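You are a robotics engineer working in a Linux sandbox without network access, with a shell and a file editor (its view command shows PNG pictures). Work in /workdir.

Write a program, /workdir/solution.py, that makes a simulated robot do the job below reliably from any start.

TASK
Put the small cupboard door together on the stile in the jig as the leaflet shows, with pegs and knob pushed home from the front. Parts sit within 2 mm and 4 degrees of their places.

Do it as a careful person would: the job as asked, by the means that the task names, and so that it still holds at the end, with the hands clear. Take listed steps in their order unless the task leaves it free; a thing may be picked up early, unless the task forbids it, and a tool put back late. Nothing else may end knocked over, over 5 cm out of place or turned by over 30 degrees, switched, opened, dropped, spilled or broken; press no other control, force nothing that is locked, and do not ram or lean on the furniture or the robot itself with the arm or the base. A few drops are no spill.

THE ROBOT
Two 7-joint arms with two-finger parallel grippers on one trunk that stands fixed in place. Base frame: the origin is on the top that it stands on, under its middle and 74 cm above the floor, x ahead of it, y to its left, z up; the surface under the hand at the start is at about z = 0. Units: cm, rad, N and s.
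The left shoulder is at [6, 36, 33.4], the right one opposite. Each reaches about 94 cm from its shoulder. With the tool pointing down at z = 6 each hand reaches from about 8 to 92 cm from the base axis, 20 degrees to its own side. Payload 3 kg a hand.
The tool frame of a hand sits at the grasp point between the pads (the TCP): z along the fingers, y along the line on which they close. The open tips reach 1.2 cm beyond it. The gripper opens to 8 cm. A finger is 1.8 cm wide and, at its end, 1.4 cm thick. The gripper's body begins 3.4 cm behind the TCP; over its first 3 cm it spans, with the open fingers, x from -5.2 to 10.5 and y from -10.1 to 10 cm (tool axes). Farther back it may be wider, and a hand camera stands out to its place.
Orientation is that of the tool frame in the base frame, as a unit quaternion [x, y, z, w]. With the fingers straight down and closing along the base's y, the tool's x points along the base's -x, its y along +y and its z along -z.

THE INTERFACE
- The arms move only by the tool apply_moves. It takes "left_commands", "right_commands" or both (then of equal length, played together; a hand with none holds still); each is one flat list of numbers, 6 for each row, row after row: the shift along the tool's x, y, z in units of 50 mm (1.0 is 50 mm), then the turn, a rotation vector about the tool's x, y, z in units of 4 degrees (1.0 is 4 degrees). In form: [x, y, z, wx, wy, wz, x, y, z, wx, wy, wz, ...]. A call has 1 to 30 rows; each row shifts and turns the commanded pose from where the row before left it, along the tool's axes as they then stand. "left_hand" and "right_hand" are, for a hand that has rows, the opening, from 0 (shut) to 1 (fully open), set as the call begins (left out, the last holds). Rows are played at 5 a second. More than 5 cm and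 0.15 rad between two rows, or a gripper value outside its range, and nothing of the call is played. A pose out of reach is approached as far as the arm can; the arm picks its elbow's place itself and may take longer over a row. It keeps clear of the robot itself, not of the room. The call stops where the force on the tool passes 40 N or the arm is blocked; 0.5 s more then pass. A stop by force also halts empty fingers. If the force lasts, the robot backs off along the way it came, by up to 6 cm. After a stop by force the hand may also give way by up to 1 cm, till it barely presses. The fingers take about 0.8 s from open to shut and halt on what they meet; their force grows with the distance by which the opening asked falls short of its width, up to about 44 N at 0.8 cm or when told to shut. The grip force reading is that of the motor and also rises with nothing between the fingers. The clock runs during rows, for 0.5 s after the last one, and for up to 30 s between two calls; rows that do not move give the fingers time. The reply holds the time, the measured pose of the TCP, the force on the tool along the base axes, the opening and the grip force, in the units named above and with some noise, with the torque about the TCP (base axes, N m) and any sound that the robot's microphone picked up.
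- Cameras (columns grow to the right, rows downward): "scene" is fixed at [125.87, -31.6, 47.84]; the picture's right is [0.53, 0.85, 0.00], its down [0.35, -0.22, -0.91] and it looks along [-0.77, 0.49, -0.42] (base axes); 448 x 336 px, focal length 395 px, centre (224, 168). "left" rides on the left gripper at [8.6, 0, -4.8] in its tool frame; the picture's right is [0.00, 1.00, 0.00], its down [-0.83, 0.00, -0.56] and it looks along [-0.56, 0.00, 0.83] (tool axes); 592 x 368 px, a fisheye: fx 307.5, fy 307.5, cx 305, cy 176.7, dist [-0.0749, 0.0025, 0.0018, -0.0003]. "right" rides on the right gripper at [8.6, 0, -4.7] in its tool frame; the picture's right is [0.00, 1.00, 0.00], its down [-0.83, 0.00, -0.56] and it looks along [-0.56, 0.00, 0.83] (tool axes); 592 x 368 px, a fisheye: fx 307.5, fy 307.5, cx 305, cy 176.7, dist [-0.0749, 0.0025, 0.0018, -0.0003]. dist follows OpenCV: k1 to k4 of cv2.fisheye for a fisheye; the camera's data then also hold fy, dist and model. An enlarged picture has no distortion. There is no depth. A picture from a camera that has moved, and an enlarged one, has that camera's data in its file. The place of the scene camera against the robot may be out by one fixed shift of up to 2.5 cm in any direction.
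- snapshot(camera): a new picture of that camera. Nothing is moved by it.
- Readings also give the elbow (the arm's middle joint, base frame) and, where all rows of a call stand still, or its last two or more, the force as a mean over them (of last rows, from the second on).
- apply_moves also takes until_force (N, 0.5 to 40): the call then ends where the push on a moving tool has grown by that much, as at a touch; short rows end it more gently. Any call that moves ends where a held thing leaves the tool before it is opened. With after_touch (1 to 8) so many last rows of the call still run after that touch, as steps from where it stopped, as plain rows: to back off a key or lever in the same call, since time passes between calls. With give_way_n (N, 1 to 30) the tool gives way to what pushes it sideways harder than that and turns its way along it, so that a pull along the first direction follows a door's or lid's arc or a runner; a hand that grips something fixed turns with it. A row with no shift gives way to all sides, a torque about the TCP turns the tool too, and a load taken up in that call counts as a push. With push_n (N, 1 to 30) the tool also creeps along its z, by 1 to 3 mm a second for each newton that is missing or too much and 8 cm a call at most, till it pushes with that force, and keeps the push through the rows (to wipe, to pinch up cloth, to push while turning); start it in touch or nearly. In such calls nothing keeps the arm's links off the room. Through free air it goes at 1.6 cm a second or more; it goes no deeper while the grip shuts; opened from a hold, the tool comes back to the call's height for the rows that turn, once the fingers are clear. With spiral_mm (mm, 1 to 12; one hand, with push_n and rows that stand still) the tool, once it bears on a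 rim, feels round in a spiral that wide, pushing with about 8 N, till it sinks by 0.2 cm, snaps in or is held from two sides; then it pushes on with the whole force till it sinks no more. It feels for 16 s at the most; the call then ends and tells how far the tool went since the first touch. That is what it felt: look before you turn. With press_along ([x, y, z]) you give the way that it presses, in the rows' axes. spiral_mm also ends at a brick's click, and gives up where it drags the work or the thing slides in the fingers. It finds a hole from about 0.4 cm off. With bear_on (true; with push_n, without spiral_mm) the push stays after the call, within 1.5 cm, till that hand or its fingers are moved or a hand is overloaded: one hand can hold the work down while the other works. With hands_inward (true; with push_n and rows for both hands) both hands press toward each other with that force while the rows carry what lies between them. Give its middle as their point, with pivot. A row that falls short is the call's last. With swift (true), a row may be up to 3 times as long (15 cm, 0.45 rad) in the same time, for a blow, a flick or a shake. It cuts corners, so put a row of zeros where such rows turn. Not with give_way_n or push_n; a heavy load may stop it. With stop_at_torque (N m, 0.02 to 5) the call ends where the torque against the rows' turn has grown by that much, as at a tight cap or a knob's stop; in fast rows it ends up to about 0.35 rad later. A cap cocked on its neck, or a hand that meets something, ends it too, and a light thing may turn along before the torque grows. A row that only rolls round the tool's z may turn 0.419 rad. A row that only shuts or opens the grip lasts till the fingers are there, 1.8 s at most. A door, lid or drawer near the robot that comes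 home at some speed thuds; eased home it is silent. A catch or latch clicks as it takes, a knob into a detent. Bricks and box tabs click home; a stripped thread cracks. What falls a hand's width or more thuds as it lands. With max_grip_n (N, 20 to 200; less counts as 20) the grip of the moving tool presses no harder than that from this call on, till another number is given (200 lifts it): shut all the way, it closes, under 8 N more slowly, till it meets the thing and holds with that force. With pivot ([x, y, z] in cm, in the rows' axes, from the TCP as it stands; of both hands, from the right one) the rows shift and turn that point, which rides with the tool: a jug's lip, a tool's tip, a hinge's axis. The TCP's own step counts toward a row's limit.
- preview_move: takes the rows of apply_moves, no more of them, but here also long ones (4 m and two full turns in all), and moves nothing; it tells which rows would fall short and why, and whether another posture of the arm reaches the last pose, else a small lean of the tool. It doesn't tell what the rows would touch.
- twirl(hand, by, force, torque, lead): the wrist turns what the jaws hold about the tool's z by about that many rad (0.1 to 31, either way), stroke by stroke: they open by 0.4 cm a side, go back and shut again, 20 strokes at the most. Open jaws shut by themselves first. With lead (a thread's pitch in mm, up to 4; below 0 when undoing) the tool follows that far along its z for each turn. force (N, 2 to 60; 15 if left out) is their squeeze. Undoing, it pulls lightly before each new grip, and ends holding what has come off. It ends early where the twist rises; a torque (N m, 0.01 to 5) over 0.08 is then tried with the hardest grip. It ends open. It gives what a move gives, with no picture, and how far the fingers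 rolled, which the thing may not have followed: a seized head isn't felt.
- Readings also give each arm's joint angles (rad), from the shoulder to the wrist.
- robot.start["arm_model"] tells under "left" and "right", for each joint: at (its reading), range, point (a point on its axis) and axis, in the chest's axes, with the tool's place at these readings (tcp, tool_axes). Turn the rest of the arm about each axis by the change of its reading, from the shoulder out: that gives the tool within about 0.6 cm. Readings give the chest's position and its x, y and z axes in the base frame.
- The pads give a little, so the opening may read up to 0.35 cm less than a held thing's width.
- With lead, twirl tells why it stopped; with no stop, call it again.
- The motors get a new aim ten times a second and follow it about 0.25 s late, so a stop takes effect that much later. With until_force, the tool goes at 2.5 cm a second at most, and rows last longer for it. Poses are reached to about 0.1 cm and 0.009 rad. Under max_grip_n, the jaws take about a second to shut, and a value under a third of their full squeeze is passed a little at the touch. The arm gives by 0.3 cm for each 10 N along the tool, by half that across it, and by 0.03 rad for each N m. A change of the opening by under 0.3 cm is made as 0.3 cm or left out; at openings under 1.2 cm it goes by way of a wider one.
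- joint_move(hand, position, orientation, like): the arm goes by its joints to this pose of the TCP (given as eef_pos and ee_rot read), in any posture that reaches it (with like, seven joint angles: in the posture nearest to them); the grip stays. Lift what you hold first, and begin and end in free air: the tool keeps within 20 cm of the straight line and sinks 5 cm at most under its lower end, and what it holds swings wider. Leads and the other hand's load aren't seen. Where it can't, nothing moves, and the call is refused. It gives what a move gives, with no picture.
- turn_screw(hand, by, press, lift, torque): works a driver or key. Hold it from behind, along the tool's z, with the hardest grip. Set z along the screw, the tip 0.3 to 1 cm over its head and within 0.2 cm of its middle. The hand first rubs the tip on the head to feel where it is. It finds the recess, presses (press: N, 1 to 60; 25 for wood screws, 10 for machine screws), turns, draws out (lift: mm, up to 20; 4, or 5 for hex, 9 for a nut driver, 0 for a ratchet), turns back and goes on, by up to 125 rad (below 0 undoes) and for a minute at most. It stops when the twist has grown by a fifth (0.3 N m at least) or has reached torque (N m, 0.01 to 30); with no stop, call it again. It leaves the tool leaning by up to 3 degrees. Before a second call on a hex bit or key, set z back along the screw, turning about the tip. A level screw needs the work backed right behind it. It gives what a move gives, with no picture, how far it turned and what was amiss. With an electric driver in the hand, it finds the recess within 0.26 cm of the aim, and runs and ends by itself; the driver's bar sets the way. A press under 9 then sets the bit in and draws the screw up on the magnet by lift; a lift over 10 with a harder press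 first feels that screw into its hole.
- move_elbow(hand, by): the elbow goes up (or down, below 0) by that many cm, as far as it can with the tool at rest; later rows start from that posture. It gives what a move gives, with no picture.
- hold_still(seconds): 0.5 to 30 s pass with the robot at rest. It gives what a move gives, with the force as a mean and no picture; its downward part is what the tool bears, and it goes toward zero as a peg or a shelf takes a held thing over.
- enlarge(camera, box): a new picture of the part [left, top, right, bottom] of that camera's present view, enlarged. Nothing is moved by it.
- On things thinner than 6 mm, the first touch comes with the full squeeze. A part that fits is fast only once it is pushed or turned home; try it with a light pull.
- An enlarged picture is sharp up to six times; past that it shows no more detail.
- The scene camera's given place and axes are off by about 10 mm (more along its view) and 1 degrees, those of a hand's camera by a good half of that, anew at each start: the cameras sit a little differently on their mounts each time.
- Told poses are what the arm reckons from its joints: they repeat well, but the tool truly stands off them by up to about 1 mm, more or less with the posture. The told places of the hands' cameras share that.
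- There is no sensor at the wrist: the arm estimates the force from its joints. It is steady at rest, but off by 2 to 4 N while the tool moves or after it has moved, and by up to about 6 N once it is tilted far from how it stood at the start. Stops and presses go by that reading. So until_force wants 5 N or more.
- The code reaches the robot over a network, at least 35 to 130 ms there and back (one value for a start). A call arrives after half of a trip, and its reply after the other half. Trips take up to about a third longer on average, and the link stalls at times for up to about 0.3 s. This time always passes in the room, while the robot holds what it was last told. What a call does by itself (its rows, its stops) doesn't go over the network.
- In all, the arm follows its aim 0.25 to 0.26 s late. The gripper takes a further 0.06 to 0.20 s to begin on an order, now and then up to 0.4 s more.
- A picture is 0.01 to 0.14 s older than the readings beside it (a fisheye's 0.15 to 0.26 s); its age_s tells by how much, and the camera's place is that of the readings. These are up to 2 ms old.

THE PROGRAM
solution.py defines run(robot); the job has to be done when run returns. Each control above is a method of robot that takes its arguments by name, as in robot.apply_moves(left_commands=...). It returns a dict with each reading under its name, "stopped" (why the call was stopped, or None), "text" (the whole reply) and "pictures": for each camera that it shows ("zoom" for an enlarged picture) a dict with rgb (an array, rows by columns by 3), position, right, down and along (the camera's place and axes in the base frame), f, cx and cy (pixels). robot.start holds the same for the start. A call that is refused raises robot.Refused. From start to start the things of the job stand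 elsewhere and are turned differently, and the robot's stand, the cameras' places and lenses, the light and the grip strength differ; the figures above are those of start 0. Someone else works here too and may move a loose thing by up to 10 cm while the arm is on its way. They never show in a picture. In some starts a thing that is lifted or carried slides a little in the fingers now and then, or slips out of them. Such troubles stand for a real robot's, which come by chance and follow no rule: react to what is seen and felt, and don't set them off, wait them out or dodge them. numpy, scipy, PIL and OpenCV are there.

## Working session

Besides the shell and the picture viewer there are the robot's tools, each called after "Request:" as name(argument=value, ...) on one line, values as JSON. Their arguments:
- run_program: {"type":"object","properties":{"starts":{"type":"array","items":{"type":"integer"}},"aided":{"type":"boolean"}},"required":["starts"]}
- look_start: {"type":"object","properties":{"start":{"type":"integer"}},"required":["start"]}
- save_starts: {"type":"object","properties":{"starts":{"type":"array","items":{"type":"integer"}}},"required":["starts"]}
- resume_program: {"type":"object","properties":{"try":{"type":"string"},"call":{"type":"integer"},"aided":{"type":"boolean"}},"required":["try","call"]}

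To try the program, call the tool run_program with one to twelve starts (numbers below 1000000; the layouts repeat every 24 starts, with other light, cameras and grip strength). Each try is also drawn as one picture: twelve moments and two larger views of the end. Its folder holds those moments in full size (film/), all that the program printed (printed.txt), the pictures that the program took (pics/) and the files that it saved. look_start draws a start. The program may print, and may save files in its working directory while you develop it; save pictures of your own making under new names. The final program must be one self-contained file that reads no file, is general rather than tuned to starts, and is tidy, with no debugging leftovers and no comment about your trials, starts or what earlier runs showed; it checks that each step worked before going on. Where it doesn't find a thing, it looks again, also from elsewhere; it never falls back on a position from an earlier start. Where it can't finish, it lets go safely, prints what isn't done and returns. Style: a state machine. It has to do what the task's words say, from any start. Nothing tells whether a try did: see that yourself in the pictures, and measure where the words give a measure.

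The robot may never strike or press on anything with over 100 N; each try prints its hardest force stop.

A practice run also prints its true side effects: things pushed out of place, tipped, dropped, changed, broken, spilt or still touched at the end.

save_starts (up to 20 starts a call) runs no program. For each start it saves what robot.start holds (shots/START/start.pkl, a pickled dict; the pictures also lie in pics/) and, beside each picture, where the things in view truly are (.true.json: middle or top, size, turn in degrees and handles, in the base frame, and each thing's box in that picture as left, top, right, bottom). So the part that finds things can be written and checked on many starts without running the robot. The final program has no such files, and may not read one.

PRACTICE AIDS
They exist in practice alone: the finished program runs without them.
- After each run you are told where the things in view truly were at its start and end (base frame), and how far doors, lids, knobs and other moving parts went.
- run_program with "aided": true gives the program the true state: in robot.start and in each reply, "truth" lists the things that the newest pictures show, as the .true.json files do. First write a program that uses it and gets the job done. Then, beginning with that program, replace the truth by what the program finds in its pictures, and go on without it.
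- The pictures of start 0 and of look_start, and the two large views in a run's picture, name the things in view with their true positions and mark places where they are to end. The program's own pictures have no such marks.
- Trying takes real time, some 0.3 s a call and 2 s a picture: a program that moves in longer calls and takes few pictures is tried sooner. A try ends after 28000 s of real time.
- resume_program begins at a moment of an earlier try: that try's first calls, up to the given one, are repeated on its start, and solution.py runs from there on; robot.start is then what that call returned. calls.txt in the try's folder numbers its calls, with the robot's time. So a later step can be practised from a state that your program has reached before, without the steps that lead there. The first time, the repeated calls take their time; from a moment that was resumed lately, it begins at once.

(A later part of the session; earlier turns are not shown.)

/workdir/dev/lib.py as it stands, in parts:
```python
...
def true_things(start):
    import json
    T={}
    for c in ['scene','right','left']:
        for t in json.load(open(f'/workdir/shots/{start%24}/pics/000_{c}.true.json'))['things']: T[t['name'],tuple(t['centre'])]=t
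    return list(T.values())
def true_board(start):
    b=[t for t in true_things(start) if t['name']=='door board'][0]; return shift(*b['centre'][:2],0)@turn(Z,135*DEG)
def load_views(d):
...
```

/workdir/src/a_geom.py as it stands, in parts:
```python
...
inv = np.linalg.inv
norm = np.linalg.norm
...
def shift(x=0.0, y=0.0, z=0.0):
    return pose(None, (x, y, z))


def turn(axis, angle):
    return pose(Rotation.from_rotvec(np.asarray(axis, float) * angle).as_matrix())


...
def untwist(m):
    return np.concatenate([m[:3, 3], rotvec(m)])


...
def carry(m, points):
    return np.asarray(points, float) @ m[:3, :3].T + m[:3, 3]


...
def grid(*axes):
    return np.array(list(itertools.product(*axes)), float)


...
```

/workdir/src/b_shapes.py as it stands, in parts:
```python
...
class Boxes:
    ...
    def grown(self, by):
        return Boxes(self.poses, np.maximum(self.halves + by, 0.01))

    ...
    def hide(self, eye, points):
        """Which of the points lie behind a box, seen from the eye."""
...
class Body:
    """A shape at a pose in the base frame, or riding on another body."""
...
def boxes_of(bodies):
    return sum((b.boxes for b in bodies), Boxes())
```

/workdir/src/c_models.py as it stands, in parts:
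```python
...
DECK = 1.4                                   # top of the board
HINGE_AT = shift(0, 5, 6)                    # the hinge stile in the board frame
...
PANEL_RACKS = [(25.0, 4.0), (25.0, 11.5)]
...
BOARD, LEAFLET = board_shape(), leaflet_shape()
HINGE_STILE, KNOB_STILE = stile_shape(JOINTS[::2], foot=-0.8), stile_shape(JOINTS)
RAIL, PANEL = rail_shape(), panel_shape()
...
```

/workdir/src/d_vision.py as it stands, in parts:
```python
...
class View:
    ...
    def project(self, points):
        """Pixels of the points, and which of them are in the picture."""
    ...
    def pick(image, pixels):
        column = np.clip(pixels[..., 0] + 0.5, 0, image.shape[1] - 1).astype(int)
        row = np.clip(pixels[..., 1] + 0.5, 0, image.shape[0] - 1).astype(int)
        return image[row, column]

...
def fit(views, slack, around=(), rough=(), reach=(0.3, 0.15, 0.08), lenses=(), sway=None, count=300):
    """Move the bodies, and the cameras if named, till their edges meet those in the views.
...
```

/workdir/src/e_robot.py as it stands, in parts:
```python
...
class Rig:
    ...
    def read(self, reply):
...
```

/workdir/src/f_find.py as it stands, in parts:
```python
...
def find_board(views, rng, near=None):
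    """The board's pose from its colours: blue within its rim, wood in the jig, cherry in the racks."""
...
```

Request:
run_program(starts=[28,29,30,31,35,36,37,40,42,44,45,27])

```text
start 28: the program ran to its end; ended at 38 s after 20 calls; force stops 0; side effects: none; picture: runs/010_start28/film.png
truly, at the start (base frame, cm): knob stile middle [61.9, 29.3, 3.0], turned 135.0 degrees; end rail middle [74.3, 24.9, 2.4], turned -174.0 degrees; middle rail middle [48.7, 10.3, 4.4], turned -120.0 degrees; end rail middle [49.4, 8.8, 2.4], turned 55.0 degrees; cherry door panel middle [33.6, 36.4, 6.5], turned 135.0 degrees; cherry door panel middle [28.3, 31.1, 6.5], turned 135.0 degrees; walnut peg middle [48.9, 42.5, 3.2], turned 135.0 degrees; walnut peg middle [45.7, 45.7, 3.2], turned 135.0 degrees; walnut peg middle [42.5, 48.9, 3.2], turned 135.0 degrees; walnut peg middle [39.4, 52.1, 3.2], turned 135.0 degrees; walnut door knob middle [39.8, 42.6, 3.2], turned 135.0 degrees; hinge stile middle [50.6, 18.0, 6.0], turned 135.0 degrees; door board middle [54.1, 21.6, 3.6], turned 135.0 degrees; cupboard door leaflet middle [25.7, 3.0, 13.3], turned 144.0 degrees
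truly, at the end (base frame, cm): knob stile middle [61.9, 29.3, 3.0], turned 135.0 degrees; end rail middle [74.3, 24.9, 2.4], turned -174.0 degrees; middle rail middle [48.7, 10.3, 4.4], turned -120.0 degrees; end rail middle [49.4, 8.8, 2.4], turned 55.0 degrees; cherry door panel middle [33.6, 36.4, 6.5], turned 135.0 degrees; cherry door panel middle [28.3, 31.1, 6.5], turned 135.0 degrees; walnut peg middle [48.9, 42.5, 3.2], turned 135.0 degrees; walnut peg middle [45.7, 45.7, 3.2], turned 135.0 degrees; walnut peg middle [42.5, 48.9, 3.2], turned 135.0 degrees; walnut peg middle [39.4, 52.1, 3.2], turned 135.0 degrees; walnut door knob middle [39.8, 42.6, 3.2], turned 135.0 degrees; folded orange t-shirt middle [44.4, -51.8, 3.1], turned -44.0 degrees
real 71 cpu 2

start 29: the program ran to its end; ended at 33 s after 20 calls; force stops 0; side effects: none; picture: runs/010_start29/film.png
truly, at the start (base frame, cm): knob stile middle [54.8, 8.1, 3.0], turned 135.0 degrees; end rail middle [40.2, -10.5, 2.4], turned 8.0 degrees; middle rail middle [64.7, -16.0, 5.0], turned -36.0 degrees; end rail middle [47.1, -20.7, 2.4], turned -153.0 degrees; cherry door panel middle [26.5, 15.2, 6.5], turned 135.0 degrees; cherry door panel middle [21.2, 9.9, 6.5], turned 135.0 degrees; walnut peg middle [41.8, 21.3, 3.2], turned 135.0 degrees; walnut peg middle [38.6, 24.5, 3.2], turned 135.0 degrees; walnut peg middle [35.5, 27.7, 3.2], turned 135.0 degrees; walnut peg middle [32.3, 30.9, 3.2], turned 135.0 degrees; walnut door knob middle [32.7, 21.4, 3.2], turned 135.0 degrees; hinge stile middle [43.5, -3.2, 6.0], turned 135.0 degrees; door board middle [47.0, 0.3, 3.6], turned 135.0 degrees; cupboard door leaflet middle [29.3, -30.1, 13.3], turned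 129.0 degrees
truly, at the end (base frame, cm): knob stile middle [54.8, 8.1, 3.0], turned 135.0 degrees; end rail middle [40.2, -10.5, 2.4], turned 8.0 degrees; middle rail middle [64.7, -16.0, 5.0], turned -36.0 degrees; end rail middle [47.1, -20.7, 2.4], turned -153.0 degrees; cherry door panel middle [26.5, 15.2, 6.5], turned 135.0 degrees; cherry door panel middle [21.2, 9.9, 6.5], turned 135.0 degrees; walnut peg middle [41.8, 21.3, 3.2], turned 135.0 degrees; walnut peg middle [38.6, 24.5, 3.2], turned 135.0 degrees; walnut peg middle [35.5, 27.7, 3.2], turned 135.0 degrees; walnut peg middle [32.3, 30.9, 3.2], turned 135.0 degrees; walnut door knob middle [32.7, 21.4, 3.2], turned 135.0 degrees; cupboard door leaflet middle [29.3, -30.1, 13.3], turned 129.0 degrees
real 73 cpu 2

start 30: the program ran to its end; ended at 35 s after 20 calls; force stops 0; side effects: none; picture: runs/010_start30/film.png
truly, at the start (base frame, cm): knob stile middle [54.8, 15.2, 3.0], turned 135.0 degrees; end rail middle [58.1, -4.7, 2.4], turned 1.0 degrees; middle rail middle [78.8, -9.8, 2.4], turned 9.0 degrees; end rail middle [64.9, -1.6, 2.4], turned 36.0 degrees; cherry door panel middle [26.5, 22.3, 6.5], turned 135.0 degrees; cherry door panel middle [21.2, 17.0, 6.5], turned 135.0 degrees; walnut peg middle [41.8, 28.4, 3.2], turned 135.0 degrees; walnut peg middle [38.7, 31.6, 3.2], turned 135.0 degrees; walnut peg middle [35.5, 34.7, 3.2], turned 135.0 degrees; walnut peg middle [32.3, 37.9, 3.2], turned 135.0 degrees; walnut door knob middle [32.7, 28.5, 3.2], turned 135.0 degrees; hinge stile middle [43.5, 3.9, 6.0], turned 135.0 degrees; door board middle [47.0, 7.4, 3.6], turned 135.0 degrees
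truly, at the end (base frame, cm): knob stile middle [54.8, 15.2, 3.0], turned 135.0 degrees; end rail middle [58.1, -4.7, 2.4], turned 1.0 degrees; middle rail middle [78.8, -9.8, 2.4], turned 9.0 degrees; end rail middle [64.9, -1.6, 2.4], turned 36.0 degrees; cherry door panel middle [26.5, 22.3, 6.5], turned 135.0 degrees; cherry door panel middle [21.2, 17.0, 6.5], turned 135.0 degrees; walnut peg middle [41.8, 28.4, 3.2], turned 135.0 degrees; walnut peg middle [38.7, 31.6, 3.2], turned 135.0 degrees; walnut peg middle [35.5, 34.7, 3.2], turned 135.0 degrees; walnut peg middle [32.3, 37.9, 3.2], turned 135.0 degrees; walnut door knob middle [32.7, 28.5, 3.2], turned 135.0 degrees
real 75 cpu 2

start 31: the program ran to its end; ended at 30 s after 20 calls; force stops 0; side effects: none; picture: runs/010_start31/film.png
truly, at the start (base frame, cm): knob stile middle [54.8, 8.1, 3.0], turned 135.0 degrees; end rail middle [67.9, -12.5, 8.3], turned 15.0 degrees; middle rail middle [70.4, -18.3, 2.4], turned 140.0 degrees; end rail middle [63.2, -6.1, 2.4], turned 49.0 degrees; cherry door panel middle [26.5, 15.2, 6.5], turned 135.0 degrees; cherry door panel middle [21.2, 9.9, 6.5], turned 135.0 degrees; walnut peg middle [41.8, 21.3, 3.2], turned 135.0 degrees; walnut peg middle [38.6, 24.5, 3.2], turned 135.0 degrees; walnut peg middle [35.5, 27.7, 3.2], turned 135.0 degrees; walnut peg middle [32.3, 30.9, 3.2], turned 135.0 degrees; walnut door knob middle [32.7, 21.4, 3.2], turned 135.0 degrees; hinge stile middle [43.5, -3.2, 6.0], turned 135.0 degrees; door board middle [47.0, 0.3, 3.6], turned 135.0 degrees
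truly, at the end (base frame, cm): knob stile middle [54.8, 8.1, 3.0], turned 135.0 degrees; end rail middle [67.9, -12.5, 8.3], turned 15.0 degrees; middle rail middle [70.4, -18.3, 2.4], turned 140.0 degrees; end rail middle [63.2, -6.1, 2.4], turned 49.0 degrees; cherry door panel middle [26.5, 15.2, 6.5], turned 135.0 degrees; cherry door panel middle [21.2, 9.9, 6.5], turned 135.0 degrees; walnut peg middle [41.8, 21.3, 3.2], turned 135.0 degrees; walnut peg middle [38.6, 24.5, 3.2], turned 135.0 degrees; walnut peg middle [35.5, 27.7, 3.2], turned 135.0 degrees; walnut peg middle [32.3, 30.9, 3.2], turned 135.0 degrees; walnut door knob middle [32.7, 21.4, 3.2], turned 135.0 degrees
real 52 cpu 2

start 35: the program ran to its end; ended at 35 s after 20 calls; force stops 0; side effects: none; picture: runs/010_start35/film.png
truly, at the start (base frame, cm): knob stile middle [61.9, 29.3, 3.0], turned 135.0 degrees; end rail middle [47.7, 12.2, 2.4], turned -125.0 degrees; middle rail middle [74.5, 9.9, 8.3], turned 167.0 degrees; end rail middle [68.4, 16.9, 2.4], turned 55.0 degrees; cherry door panel middle [33.6, 36.4, 6.5], turned 135.0 degrees; cherry door panel middle [28.3, 31.1, 6.5], turned 135.0 degrees; walnut peg middle [48.9, 42.5, 3.2], turned 135.0 degrees; walnut peg middle [45.7, 45.7, 3.2], turned 135.0 degrees; walnut peg middle [42.5, 48.9, 3.2], turned 135.0 degrees; walnut peg middle [39.4, 52.1, 3.2], turned 135.0 degrees; walnut door knob middle [39.8, 42.6, 3.2], turned 135.0 degrees; hinge stile middle [50.6, 18.0, 6.0], turned 135.0 degrees; cupboard door leaflet middle [26.7, 1.9, 13.3], turned 129.0 degrees; door board middle [54.1, 21.6, 3.6], turned 135.0 degrees
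truly, at the end (base frame, cm): knob stile middle [61.9, 29.3, 3.0], turned 135.0 degrees; end rail middle [47.7, 12.2, 2.4], turned -125.0 degrees; middle rail middle [74.5, 9.9, 8.3], turned 167.0 degrees; end rail middle [68.4, 16.9, 2.4], turned 55.0 degrees; cherry door panel middle [33.6, 36.4, 6.5], turned 135.0 degrees; cherry door panel middle [28.3, 31.1, 6.5], turned 135.0 degrees; walnut peg middle [48.9, 42.5, 3.2], turned 135.0 degrees; walnut peg middle [45.7, 45.7, 3.2], turned 135.0 degrees; walnut peg middle [42.5, 48.9, 3.2], turned 135.0 degrees; walnut peg middle [39.4, 52.1, 3.2], turned 135.0 degrees; walnut door knob middle [39.8, 42.6, 3.2], turned 135.0 degrees; folded orange t-shirt middle [44.4, -51.8, 3.1], turned -44.0 degrees
real 59 cpu 2

start 36: the program ran to its end; ended at 31 s after 20 calls; force stops 0; side effects: none; picture: runs/010_start36/film.png
truly, at the start (base frame, cm): knob stile middle [54.8, 15.2, 3.0], turned 135.0 degrees; end rail middle [70.2, 3.5, 2.4], turned 95.0 degrees; middle rail middle [72.8, -2.3, 5.0], turned 151.0 degrees; end rail middle [55.9, -20.7, 2.4], turned 79.0 degrees; cherry door panel middle [26.5, 22.3, 6.5], turned 135.0 degrees; cherry door panel middle [21.2, 17.0, 6.5], turned 135.0 degrees; walnut peg middle [41.8, 28.4, 3.2], turned 135.0 degrees; walnut peg middle [38.7, 31.6, 3.2], turned 135.0 degrees; walnut peg middle [35.5, 34.7, 3.2], turned 135.0 degrees; walnut peg middle [32.3, 37.9, 3.2], turned 135.0 degrees; walnut door knob middle [32.7, 28.5, 3.2], turned 135.0 degrees; hinge stile middle [43.5, 3.9, 6.0], turned 135.0 degrees; door board middle [47.0, 7.4, 3.6], turned 135.0 degrees
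truly, at the end (base frame, cm): knob stile middle [54.8, 15.2, 3.0], turned 135.0 degrees; end rail middle [70.2, 3.5, 2.4], turned 95.0 degrees; middle rail middle [72.8, -2.3, 5.0], turned 151.0 degrees; end rail middle [55.9, -20.7, 2.4], turned 79.0 degrees; cherry door panel middle [26.5, 22.3, 6.5], turned 135.0 degrees; cherry door panel middle [21.2, 17.0, 6.5], turned 135.0 degrees; walnut peg middle [41.8, 28.4, 3.2], turned 135.0 degrees; walnut peg middle [38.7, 31.6, 3.2], turned 135.0 degrees; walnut peg middle [35.5, 34.7, 3.2], turned 135.0 degrees; walnut peg middle [32.3, 37.9, 3.2], turned 135.0 degrees; walnut door knob middle [32.7, 28.5, 3.2], turned 135.0 degrees
real 69 cpu 2

start 37: the program ran to its end; ended at 33 s after 20 calls; force stops 0; side effects: none; picture: runs/010_start37/film.png
truly, at the start (base frame, cm): knob stile middle [54.8, 15.2, 3.0], turned 135.0 degrees; end rail middle [38.7, -8.0, 2.4], turned 15.0 degrees; middle rail middle [68.7, -19.1, 2.4], turned 74.0 degrees; end rail middle [70.9, 7.0, 8.3], turned -91.0 degrees; cherry door panel middle [26.5, 22.3, 6.5], turned 135.0 degrees; cherry door panel middle [21.2, 17.0, 6.5], turned 135.0 degrees; walnut peg middle [41.8, 28.4, 3.2], turned 135.0 degrees; walnut peg middle [38.7, 31.6, 3.2], turned 135.0 degrees; walnut peg middle [35.5, 34.7, 3.2], turned 135.0 degrees; walnut peg middle [32.3, 37.9, 3.2], turned 135.0 degrees; walnut door knob middle [32.7, 28.5, 3.2], turned 135.0 degrees; hinge stile middle [43.5, 3.9, 6.0], turned 135.0 degrees; door board middle [47.0, 7.4, 3.6], turned 135.0 degrees
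truly, at the end (base frame, cm): knob stile middle [54.8, 15.2, 3.0], turned 135.0 degrees; end rail middle [38.7, -8.0, 2.4], turned 15.0 degrees; middle rail middle [68.7, -19.1, 2.4], turned 74.0 degrees; end rail middle [70.9, 7.0, 8.3], turned -91.0 degrees; cherry door panel middle [26.5, 22.3, 6.5], turned 135.0 degrees; cherry door panel middle [21.2, 17.0, 6.5], turned 135.0 degrees; walnut peg middle [41.8, 28.4, 3.2], turned 135.0 degrees; walnut peg middle [38.7, 31.6, 3.2], turned 135.0 degrees; walnut peg middle [35.5, 34.7, 3.2], turned 135.0 degrees; walnut peg middle [32.3, 37.9, 3.2], turned 135.0 degrees; walnut door knob middle [32.7, 28.5, 3.2], turned 135.0 degrees
real 60 cpu 2

start 40: the program ran to its end; ended at 33 s after 20 calls; force stops 0; side effects: none; picture: runs/010_start40/film.png
truly, at the start (base frame, cm): knob stile middle [54.8, 15.2, 3.0], turned 135.0 degrees; end rail middle [49.0, -14.5, 2.4], turned 74.0 degrees; middle rail middle [78.1, -10.6, 8.3], turned 158.0 degrees; end rail middle [62.7, -18.5, 2.4], turned 131.0 degrees; cherry door panel middle [26.5, 22.3, 6.5], turned 135.0 degrees; cherry door panel middle [21.2, 17.0, 6.5], turned 135.0 degrees; walnut peg middle [41.8, 28.4, 3.2], turned 135.0 degrees; walnut peg middle [38.7, 31.6, 3.2], turned 135.0 degrees; walnut peg middle [35.5, 34.7, 3.2], turned 135.0 degrees; walnut peg middle [32.3, 37.9, 3.2], turned 135.0 degrees; walnut door knob middle [32.7, 28.5, 3.2], turned 135.0 degrees; hinge stile middle [43.5, 3.9, 6.0], turned 135.0 degrees; door board middle [47.0, 7.4, 3.6], turned 135.0 degrees
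truly, at the end (base frame, cm): knob stile middle [54.8, 15.2, 3.0], turned 135.0 degrees; end rail middle [49.0, -14.5, 2.4], turned 74.0 degrees; middle rail middle [78.1, -10.6, 8.3], turned 158.0 degrees; end rail middle [62.7, -18.5, 2.4], turned 131.0 degrees; cherry door panel middle [26.5, 22.3, 6.5], turned 135.0 degrees; cherry door panel middle [21.2, 17.0, 6.5], turned 135.0 degrees; walnut peg middle [41.8, 28.4, 3.2], turned 135.0 degrees; walnut peg middle [38.7, 31.6, 3.2], turned 135.0 degrees; walnut peg middle [35.5, 34.7, 3.2], turned 135.0 degrees; walnut peg middle [32.3, 37.9, 3.2], turned 135.0 degrees; walnut door knob middle [32.7, 28.5, 3.2], turned 135.0 degrees
real 65 cpu 2

start 42: the program ran to its end; ended at 34 s after 20 calls; force stops 0; side effects: none; picture: runs/010_start42/film.png
truly, at the start (base frame, cm): knob stile middle [58.3, 11.7, 3.0], turned 135.0 degrees; end rail middle [63.5, 1.0, 2.4], turned 42.0 degrees; middle rail middle [68.7, -24.1, 2.4], turned 123.0 degrees; end rail middle [64.5, 13.1, 2.4], turned -125.0 degrees; cherry door panel middle [30.1, 18.7, 6.5], turned 135.0 degrees; cherry door panel middle [24.8, 13.4, 6.5], turned 135.0 degrees; walnut peg middle [45.4, 24.8, 3.2], turned 135.0 degrees; walnut peg middle [42.2, 28.0, 3.2], turned 135.0 degrees; walnut peg middle [39.0, 31.2, 3.2], turned 135.0 degrees; walnut peg middle [35.8, 34.4, 3.2], turned 135.0 degrees; walnut door knob middle [36.2, 24.9, 3.2], turned 135.0 degrees; hinge stile middle [47.0, 0.3, 6.0], turned 135.0 degrees; door board middle [50.6, 3.9, 3.6], turned 135.0 degrees
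truly, at the end (base frame, cm): knob stile middle [58.3, 11.7, 3.0], turned 135.0 degrees; end rail middle [63.5, 1.0, 2.4], turned 42.0 degrees; middle rail middle [68.7, -24.1, 2.4], turned 123.0 degrees; end rail middle [64.5, 13.1, 2.4], turned -125.0 degrees; cherry door panel middle [30.1, 18.7, 6.5], turned 135.0 degrees; cherry door panel middle [24.8, 13.4, 6.5], turned 135.0 degrees; walnut peg middle [45.4, 24.8, 3.2], turned 135.0 degrees; walnut peg middle [42.2, 28.0, 3.2], turned 135.0 degrees; walnut peg middle [39.0, 31.2, 3.2], turned 135.0 degrees; walnut peg middle [35.8, 34.4, 3.2], turned 135.0 degrees; walnut door knob middle [36.2, 24.9, 3.2], turned 135.0 degrees
real 65 cpu 2

start 44: the program ran to its end; ended at 34 s after 20 calls; force stops 0; side effects: none; picture: runs/010_start44/film.png
truly, at the start (base frame, cm): knob stile middle [61.9, 29.3, 3.0], turned 135.0 degrees; end rail middle [66.7, -9.0, 2.4], turned -78.0 degrees; middle rail middle [68.1, 28.8, 2.4], turned 60.0 degrees; end rail middle [50.7, 10.0, 2.4], turned 59.0 degrees; cherry door panel middle [33.6, 36.4, 6.5], turned 135.0 degrees; cherry door panel middle [28.3, 31.1, 6.5], turned 135.0 degrees; walnut peg middle [48.9, 42.5, 3.2], turned 135.0 degrees; walnut peg middle [45.7, 45.7, 3.2], turned 135.0 degrees; walnut peg middle [42.5, 48.9, 3.2], turned 135.0 degrees; walnut peg middle [39.4, 52.1, 3.2], turned 135.0 degrees; walnut door knob middle [39.8, 42.6, 3.2], turned 135.0 degrees; hinge stile middle [50.6, 18.0, 6.0], turned 135.0 degrees; door board middle [54.1, 21.6, 3.6], turned 135.0 degrees; cupboard door leaflet middle [26.5, 7.9, 13.3], turned 137.0 degrees
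truly, at the end (base frame, cm): knob stile middle [61.9, 29.3, 3.0], turned 135.0 degrees; end rail middle [66.7, -9.0, 2.4], turned -78.0 degrees; middle rail middle [68.1, 28.8, 2.4], turned 60.0 degrees; end rail middle [50.7, 10.0, 2.4], turned 59.0 degrees; cherry door panel middle [33.6, 36.4, 6.5], turned 135.0 degrees; cherry door panel middle [28.3, 31.1, 6.5], turned 135.0 degrees; walnut peg middle [48.9, 42.5, 3.2], turned 135.0 degrees; walnut peg middle [45.7, 45.7, 3.2], turned 135.0 degrees; walnut peg middle [42.5, 48.9, 3.2], turned 135.0 degrees; walnut peg middle [39.4, 52.1, 3.2], turned 135.0 degrees; walnut door knob middle [39.8, 42.6, 3.2], turned 135.0 degrees; folded orange t-shirt middle [44.4, -51.8, 3.1], turned -44.0 degrees
real 69 cpu 2

start 45: the program ran to its end; ended at 31 s after 20 calls; force stops 0; side effects: none; picture: runs/010_start45/film.png
truly, at the start (base frame, cm): knob stile middle [54.8, 15.2, 3.0], turned 135.0 degrees; end rail middle [66.0, -22.5, 8.3], turned 172.0 degrees; middle rail middle [45.6, -19.0, 1.6], turned 137.0 degrees; end rail middle [73.4, -9.1, 2.4], turned -39.0 degrees; cherry door panel middle [26.5, 22.3, 6.5], turned 135.0 degrees; cherry door panel middle [21.2, 17.0, 6.5], turned 135.0 degrees; walnut peg middle [41.8, 28.4, 3.2], turned 135.0 degrees; walnut peg middle [38.6, 31.6, 3.2], turned 135.0 degrees; walnut peg middle [35.5, 34.8, 3.2], turned 135.0 degrees; walnut peg middle [32.3, 37.9, 3.2], turned 135.0 degrees; walnut door knob middle [32.7, 28.5, 3.2], turned 135.0 degrees; hinge stile middle [43.5, 3.9, 6.0], turned 135.0 degrees; door board middle [47.0, 7.4, 3.6], turned 135.0 degrees
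truly, at the end (base frame, cm): knob stile middle [54.8, 15.2, 3.0], turned 135.0 degrees; end rail middle [66.0, -22.5, 8.3], turned 172.0 degrees; middle rail middle [45.6, -19.0, 1.6], turned 137.0 degrees; end rail middle [73.4, -9.1, 2.4], turned -39.0 degrees; cherry door panel middle [26.5, 22.3, 6.5], turned 135.0 degrees; cherry door panel middle [21.2, 17.0, 6.5], turned 135.0 degrees; walnut peg middle [41.8, 28.4, 3.2], turned 135.0 degrees; walnut peg middle [38.6, 31.6, 3.2], turned 135.0 degrees; walnut peg middle [35.5, 34.8, 3.2], turned 135.0 degrees; walnut peg middle [32.3, 37.9, 3.2], turned 135.0 degrees; walnut door knob middle [32.7, 28.5, 3.2], turned 135.0 degrees
real 56 cpu 2

start 27: the program ran to its end; ended at 32 s after 20 calls; force stops 0; side effects: none; picture: runs/010_start27/film.png
truly, at the start (base frame, cm): knob stile middle [54.8, 15.2, 3.0], turned 135.0 degrees; end rail middle [41.2, -6.3, 2.4], turned -133.0 degrees; middle rail middle [64.3, -13.6, 8.3], turned 11.0 degrees; end rail middle [70.0, -12.0, 2.4], turned -35.0 degrees; cherry door panel middle [26.5, 22.3, 6.5], turned 135.0 degrees; cherry door panel middle [21.2, 17.0, 6.5], turned 135.0 degrees; walnut peg middle [41.8, 28.4, 3.2], turned 135.0 degrees; walnut peg middle [38.7, 31.6, 3.2], turned 135.0 degrees; walnut peg middle [35.5, 34.7, 3.2], turned 135.0 degrees; walnut peg middle [32.3, 37.9, 3.2], turned 135.0 degrees; walnut door knob middle [32.7, 28.5, 3.2], turned 135.0 degrees; hinge stile middle [43.5, 3.9, 6.0], turned 135.0 degrees; door board middle [47.0, 7.4, 3.6], turned 135.0 degrees; cupboard door leaflet middle [24.3, -20.5, 13.3], turned 145.0 degrees
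truly, at the end (base frame, cm): knob stile middle [54.8, 15.2, 3.0], turned 135.0 degrees; end rail middle [41.2, -6.3, 2.4], turned -133.0 degrees; middle rail middle [64.3, -13.6, 8.3], turned 11.0 degrees; end rail middle [70.0, -12.0, 2.4], turned -35.0 degrees; cherry door panel middle [26.5, 22.3, 6.5], turned 135.0 degrees; cherry door panel middle [21.2, 17.0, 6.5], turned 135.0 degrees; walnut peg middle [41.8, 28.4, 3.2], turned 135.0 degrees; walnut peg middle [38.7, 31.6, 3.2], turned 135.0 degrees; walnut peg middle [35.5, 34.7, 3.2], turned 135.0 degrees; walnut peg middle [32.3, 37.9, 3.2], turned 135.0 degrees; walnut door knob middle [32.7, 28.5, 3.2], turned 135.0 degrees
real 66 cpu 2
```

```bash
cd /workdir; cat >> dev/lib.py <<'E'
def calibrated(d):
    s=int(d.split('start')[1]); rig,v0,vs,truth=load_views(d)
    B,sc=find_board(v0,rig.rng); B,sc=find_board(vs,rig.rng,B)
    board=Body('board',BOARD,B); hinge=Body('hinge',HINGE_STILE,HINGE_AT,board)
    stile=Body('stile',KNOB_STILE,shift(0,-11,3)@turn(X,math.pi),board)
    panels=[Body('panel',PANEL,shift(x,y,6.45),board) for x,y in PANEL_RACKS]
    L=[rig.left.lens,rig.right.lens,rig.scene_lens]
    sl={board:[3,3,.05,.001,.001,.1],hinge:None,stile:None,panels[0]:None,panels[1]:None}
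    fit(vs,sl,rough=(3,2,1.2,.7),reach=(.5,.3,.2,.1),lenses=L,count=200)
    return rig,vs,list(sl),true_things(s)
E
cat > dev/t9.py <<'E'
exec(open('/workdir/dev/lib.py').read())
import collections
C=collections.defaultdict(list); cache={}
for d in sorted(glob.glob('/workdir/runs/009*')+glob.glob('/workdir/runs/010*')):
    rig,vs,bodies,truth=calibrated(d); board=bodies[0]; s=int(d.split('start')[1])
    print(s,untwist(inv(true_board(s))@board.pose),[norm(l.fix[:3,3]).round(2) for l in (rig.left.lens,rig.right.lens,rig.scene_lens)])
    cache[d]=(board.pose,[l.fix for l in (rig.left.lens,rig.right.lens,rig.scene_lens)])
    scr=boxes_of(bodies).grown(-.05)
    cl={'blue':grid(np.arange(-33,34,3),np.arange(-15,16,3),[DECK]),'table':np.vstack([grid(np.arange(-33,34,2),(-20,-19,19.5),[0]),grid((-38,-41,-45),np.arange(-18,19,2),[0])]),
        'woodtop':grid(np.arange(-12,12,.5),[-11],[4.6]),'woodside':grid(np.arange(-8,8,.7),[-12,-10],[3.6]),'cherry':grid(np.arange(23,27,1),[3.3,4.7,10.8,12.2],[6,7,8,9]),
        'walnut':np.vstack([grid([18.5,23,27.5,32],[-12,-12.2,-11.8],[3.9]),[[25,-6.1,4.35]]]),'holder':grid([-26.8,-23.2],[-10,-1,8],[4])}
    for v in vs:
        F=np.dstack([v.warmth,v.redness,np.log(v.light+12)]); ref=None
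        for k,p in cl.items():
            p=carry(board.pose,p); px,ok=v.project(p); ok&=~(scr+v.robot_boxes).hide(v.eye,p)
            if ok.sum()<2: continue
            f=np.median(v.pick(F,px[ok]),axis=0)
            if k=='blue': ref=f; C['abs'].append(f)
            C[k].append(f-ref)
pickle.dump(cache,open('/workdir/dev/cache.pkl','wb'))
for k,a in C.items(): print(k,len(a),*[np.percentile(np.array(a)[:,i],[2,10,50,90,98]).round(2) for i in range(3)])
E
python3 dev/t9.py
```

```text
0 [ 0.032  0.051  0.081  0.001 -0.001 -0.002] [np.float64(0.45), np.float64(0.19), np.float64(1.89)]
17 [ 0.037 -0.055  0.037  0.001 -0.001  0.   ] [np.float64(0.45), np.float64(0.7), np.float64(1.29)]
27 [ 0.17   0.076  0.009  0.    -0.001  0.   ] [np.float64(0.24), np.float64(1.05), np.float64(1.95)]
28 [ 0.053  0.144  0.057  0.001 -0.001  0.002] [np.float64(0.4), np.float64(0.76), np.float64(1.27)]
29 [-0.009  0.049  0.047  0.    -0.004  0.003] [np.float64(0.43), np.float64(0.6), np.float64(3.8)]
30 [-0.027 -0.058  0.034 -0.001  0.    -0.005] [np.float64(0.5), np.float64(1.59), np.float64(1.63)]
31 [ 0.145 -0.009  0.065 -0.    -0.001  0.003] [np.float64(0.25), np.float64(1.37), np.float64(2.24)]
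35 [-0.046  0.064  0.102 -0.001 -0.002 -0.   ] [np.float64(2.06), np.float64(0.47), np.float64(2.41)]
36 [ 0.007  0.008 -0.178 -0.    -0.001  0.   ] [np.float64(0.15), np.float64(0.68), np.float64(2.6)]
37 [-0.048 -0.003 -0.066  0.    -0.002  0.002] [np.float64(1.93), np.float64(1.01), np.float64(2.94)]
40 [0.064 0.058 0.143 0.001 0.002 0.004] [np.float64(0.14), np.float64(0.31), np.float64(1.44)]
42 [ 0.093  0.054 -0.066 -0.    -0.002  0.002] [np.float64(1.29), np.float64(0.56), np.float64(2.32)]
44 [-0.105  0.043 -0.105 -0.001 -0.001  0.003] [np.float64(0.75), np.float64(1.08), np.float64(1.75)]
45 [ 0.027  0.151 -0.005  0.002 -0.     0.003] [np.float64(0.61), np.float64(0.64), np.float64(2.47)]
abs 140 [-0.37 -0.34 -0.24 -0.19 -0.17] [-0.21 -0.18 -0.14 -0.1  -0.08] [4.62 4.72 4.87 5.02 5.08]
blue 140 [0. 0. 0. 0. 0.] [0. 0. 0. 0. 0.] [0. 0. 0. 0. 0.]
table 140 [0.17 0.22 0.25 0.27 0.28] [0.1  0.12 0.14 0.15 0.15] [0.27 0.3  0.35 0.41 0.44]
woodtop 127 [0.29 0.35 0.4  0.43 0.45] [0.13 0.16 0.19 0.21 0.22] [0.43 0.47 0.52 0.59 0.63]
woodside 127 [0.36 0.46 0.54 0.59 0.62] [0.17 0.21 0.24 0.26 0.27] [-0.25 -0.2  -0.07  0.19  0.37]
holder 115 [0.04 0.06 0.1  0.14 0.16] [0.01 0.02 0.04 0.06 0.07] [0.33 0.38 0.42 0.46 0.48]
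cherry 77 [0.43 0.57 1.12 1.21 1.23] [0.27 0.35 0.62 0.67 0.68] [-0.49 -0.44 -0.22 -0.08  0.05]
walnut 69 [0.19 0.29 0.44 0.72 0.75] [0.13 0.18 0.26 0.41 0.42] [-0.34 -0.27 -0.16 -0.06 -0.  ]
```

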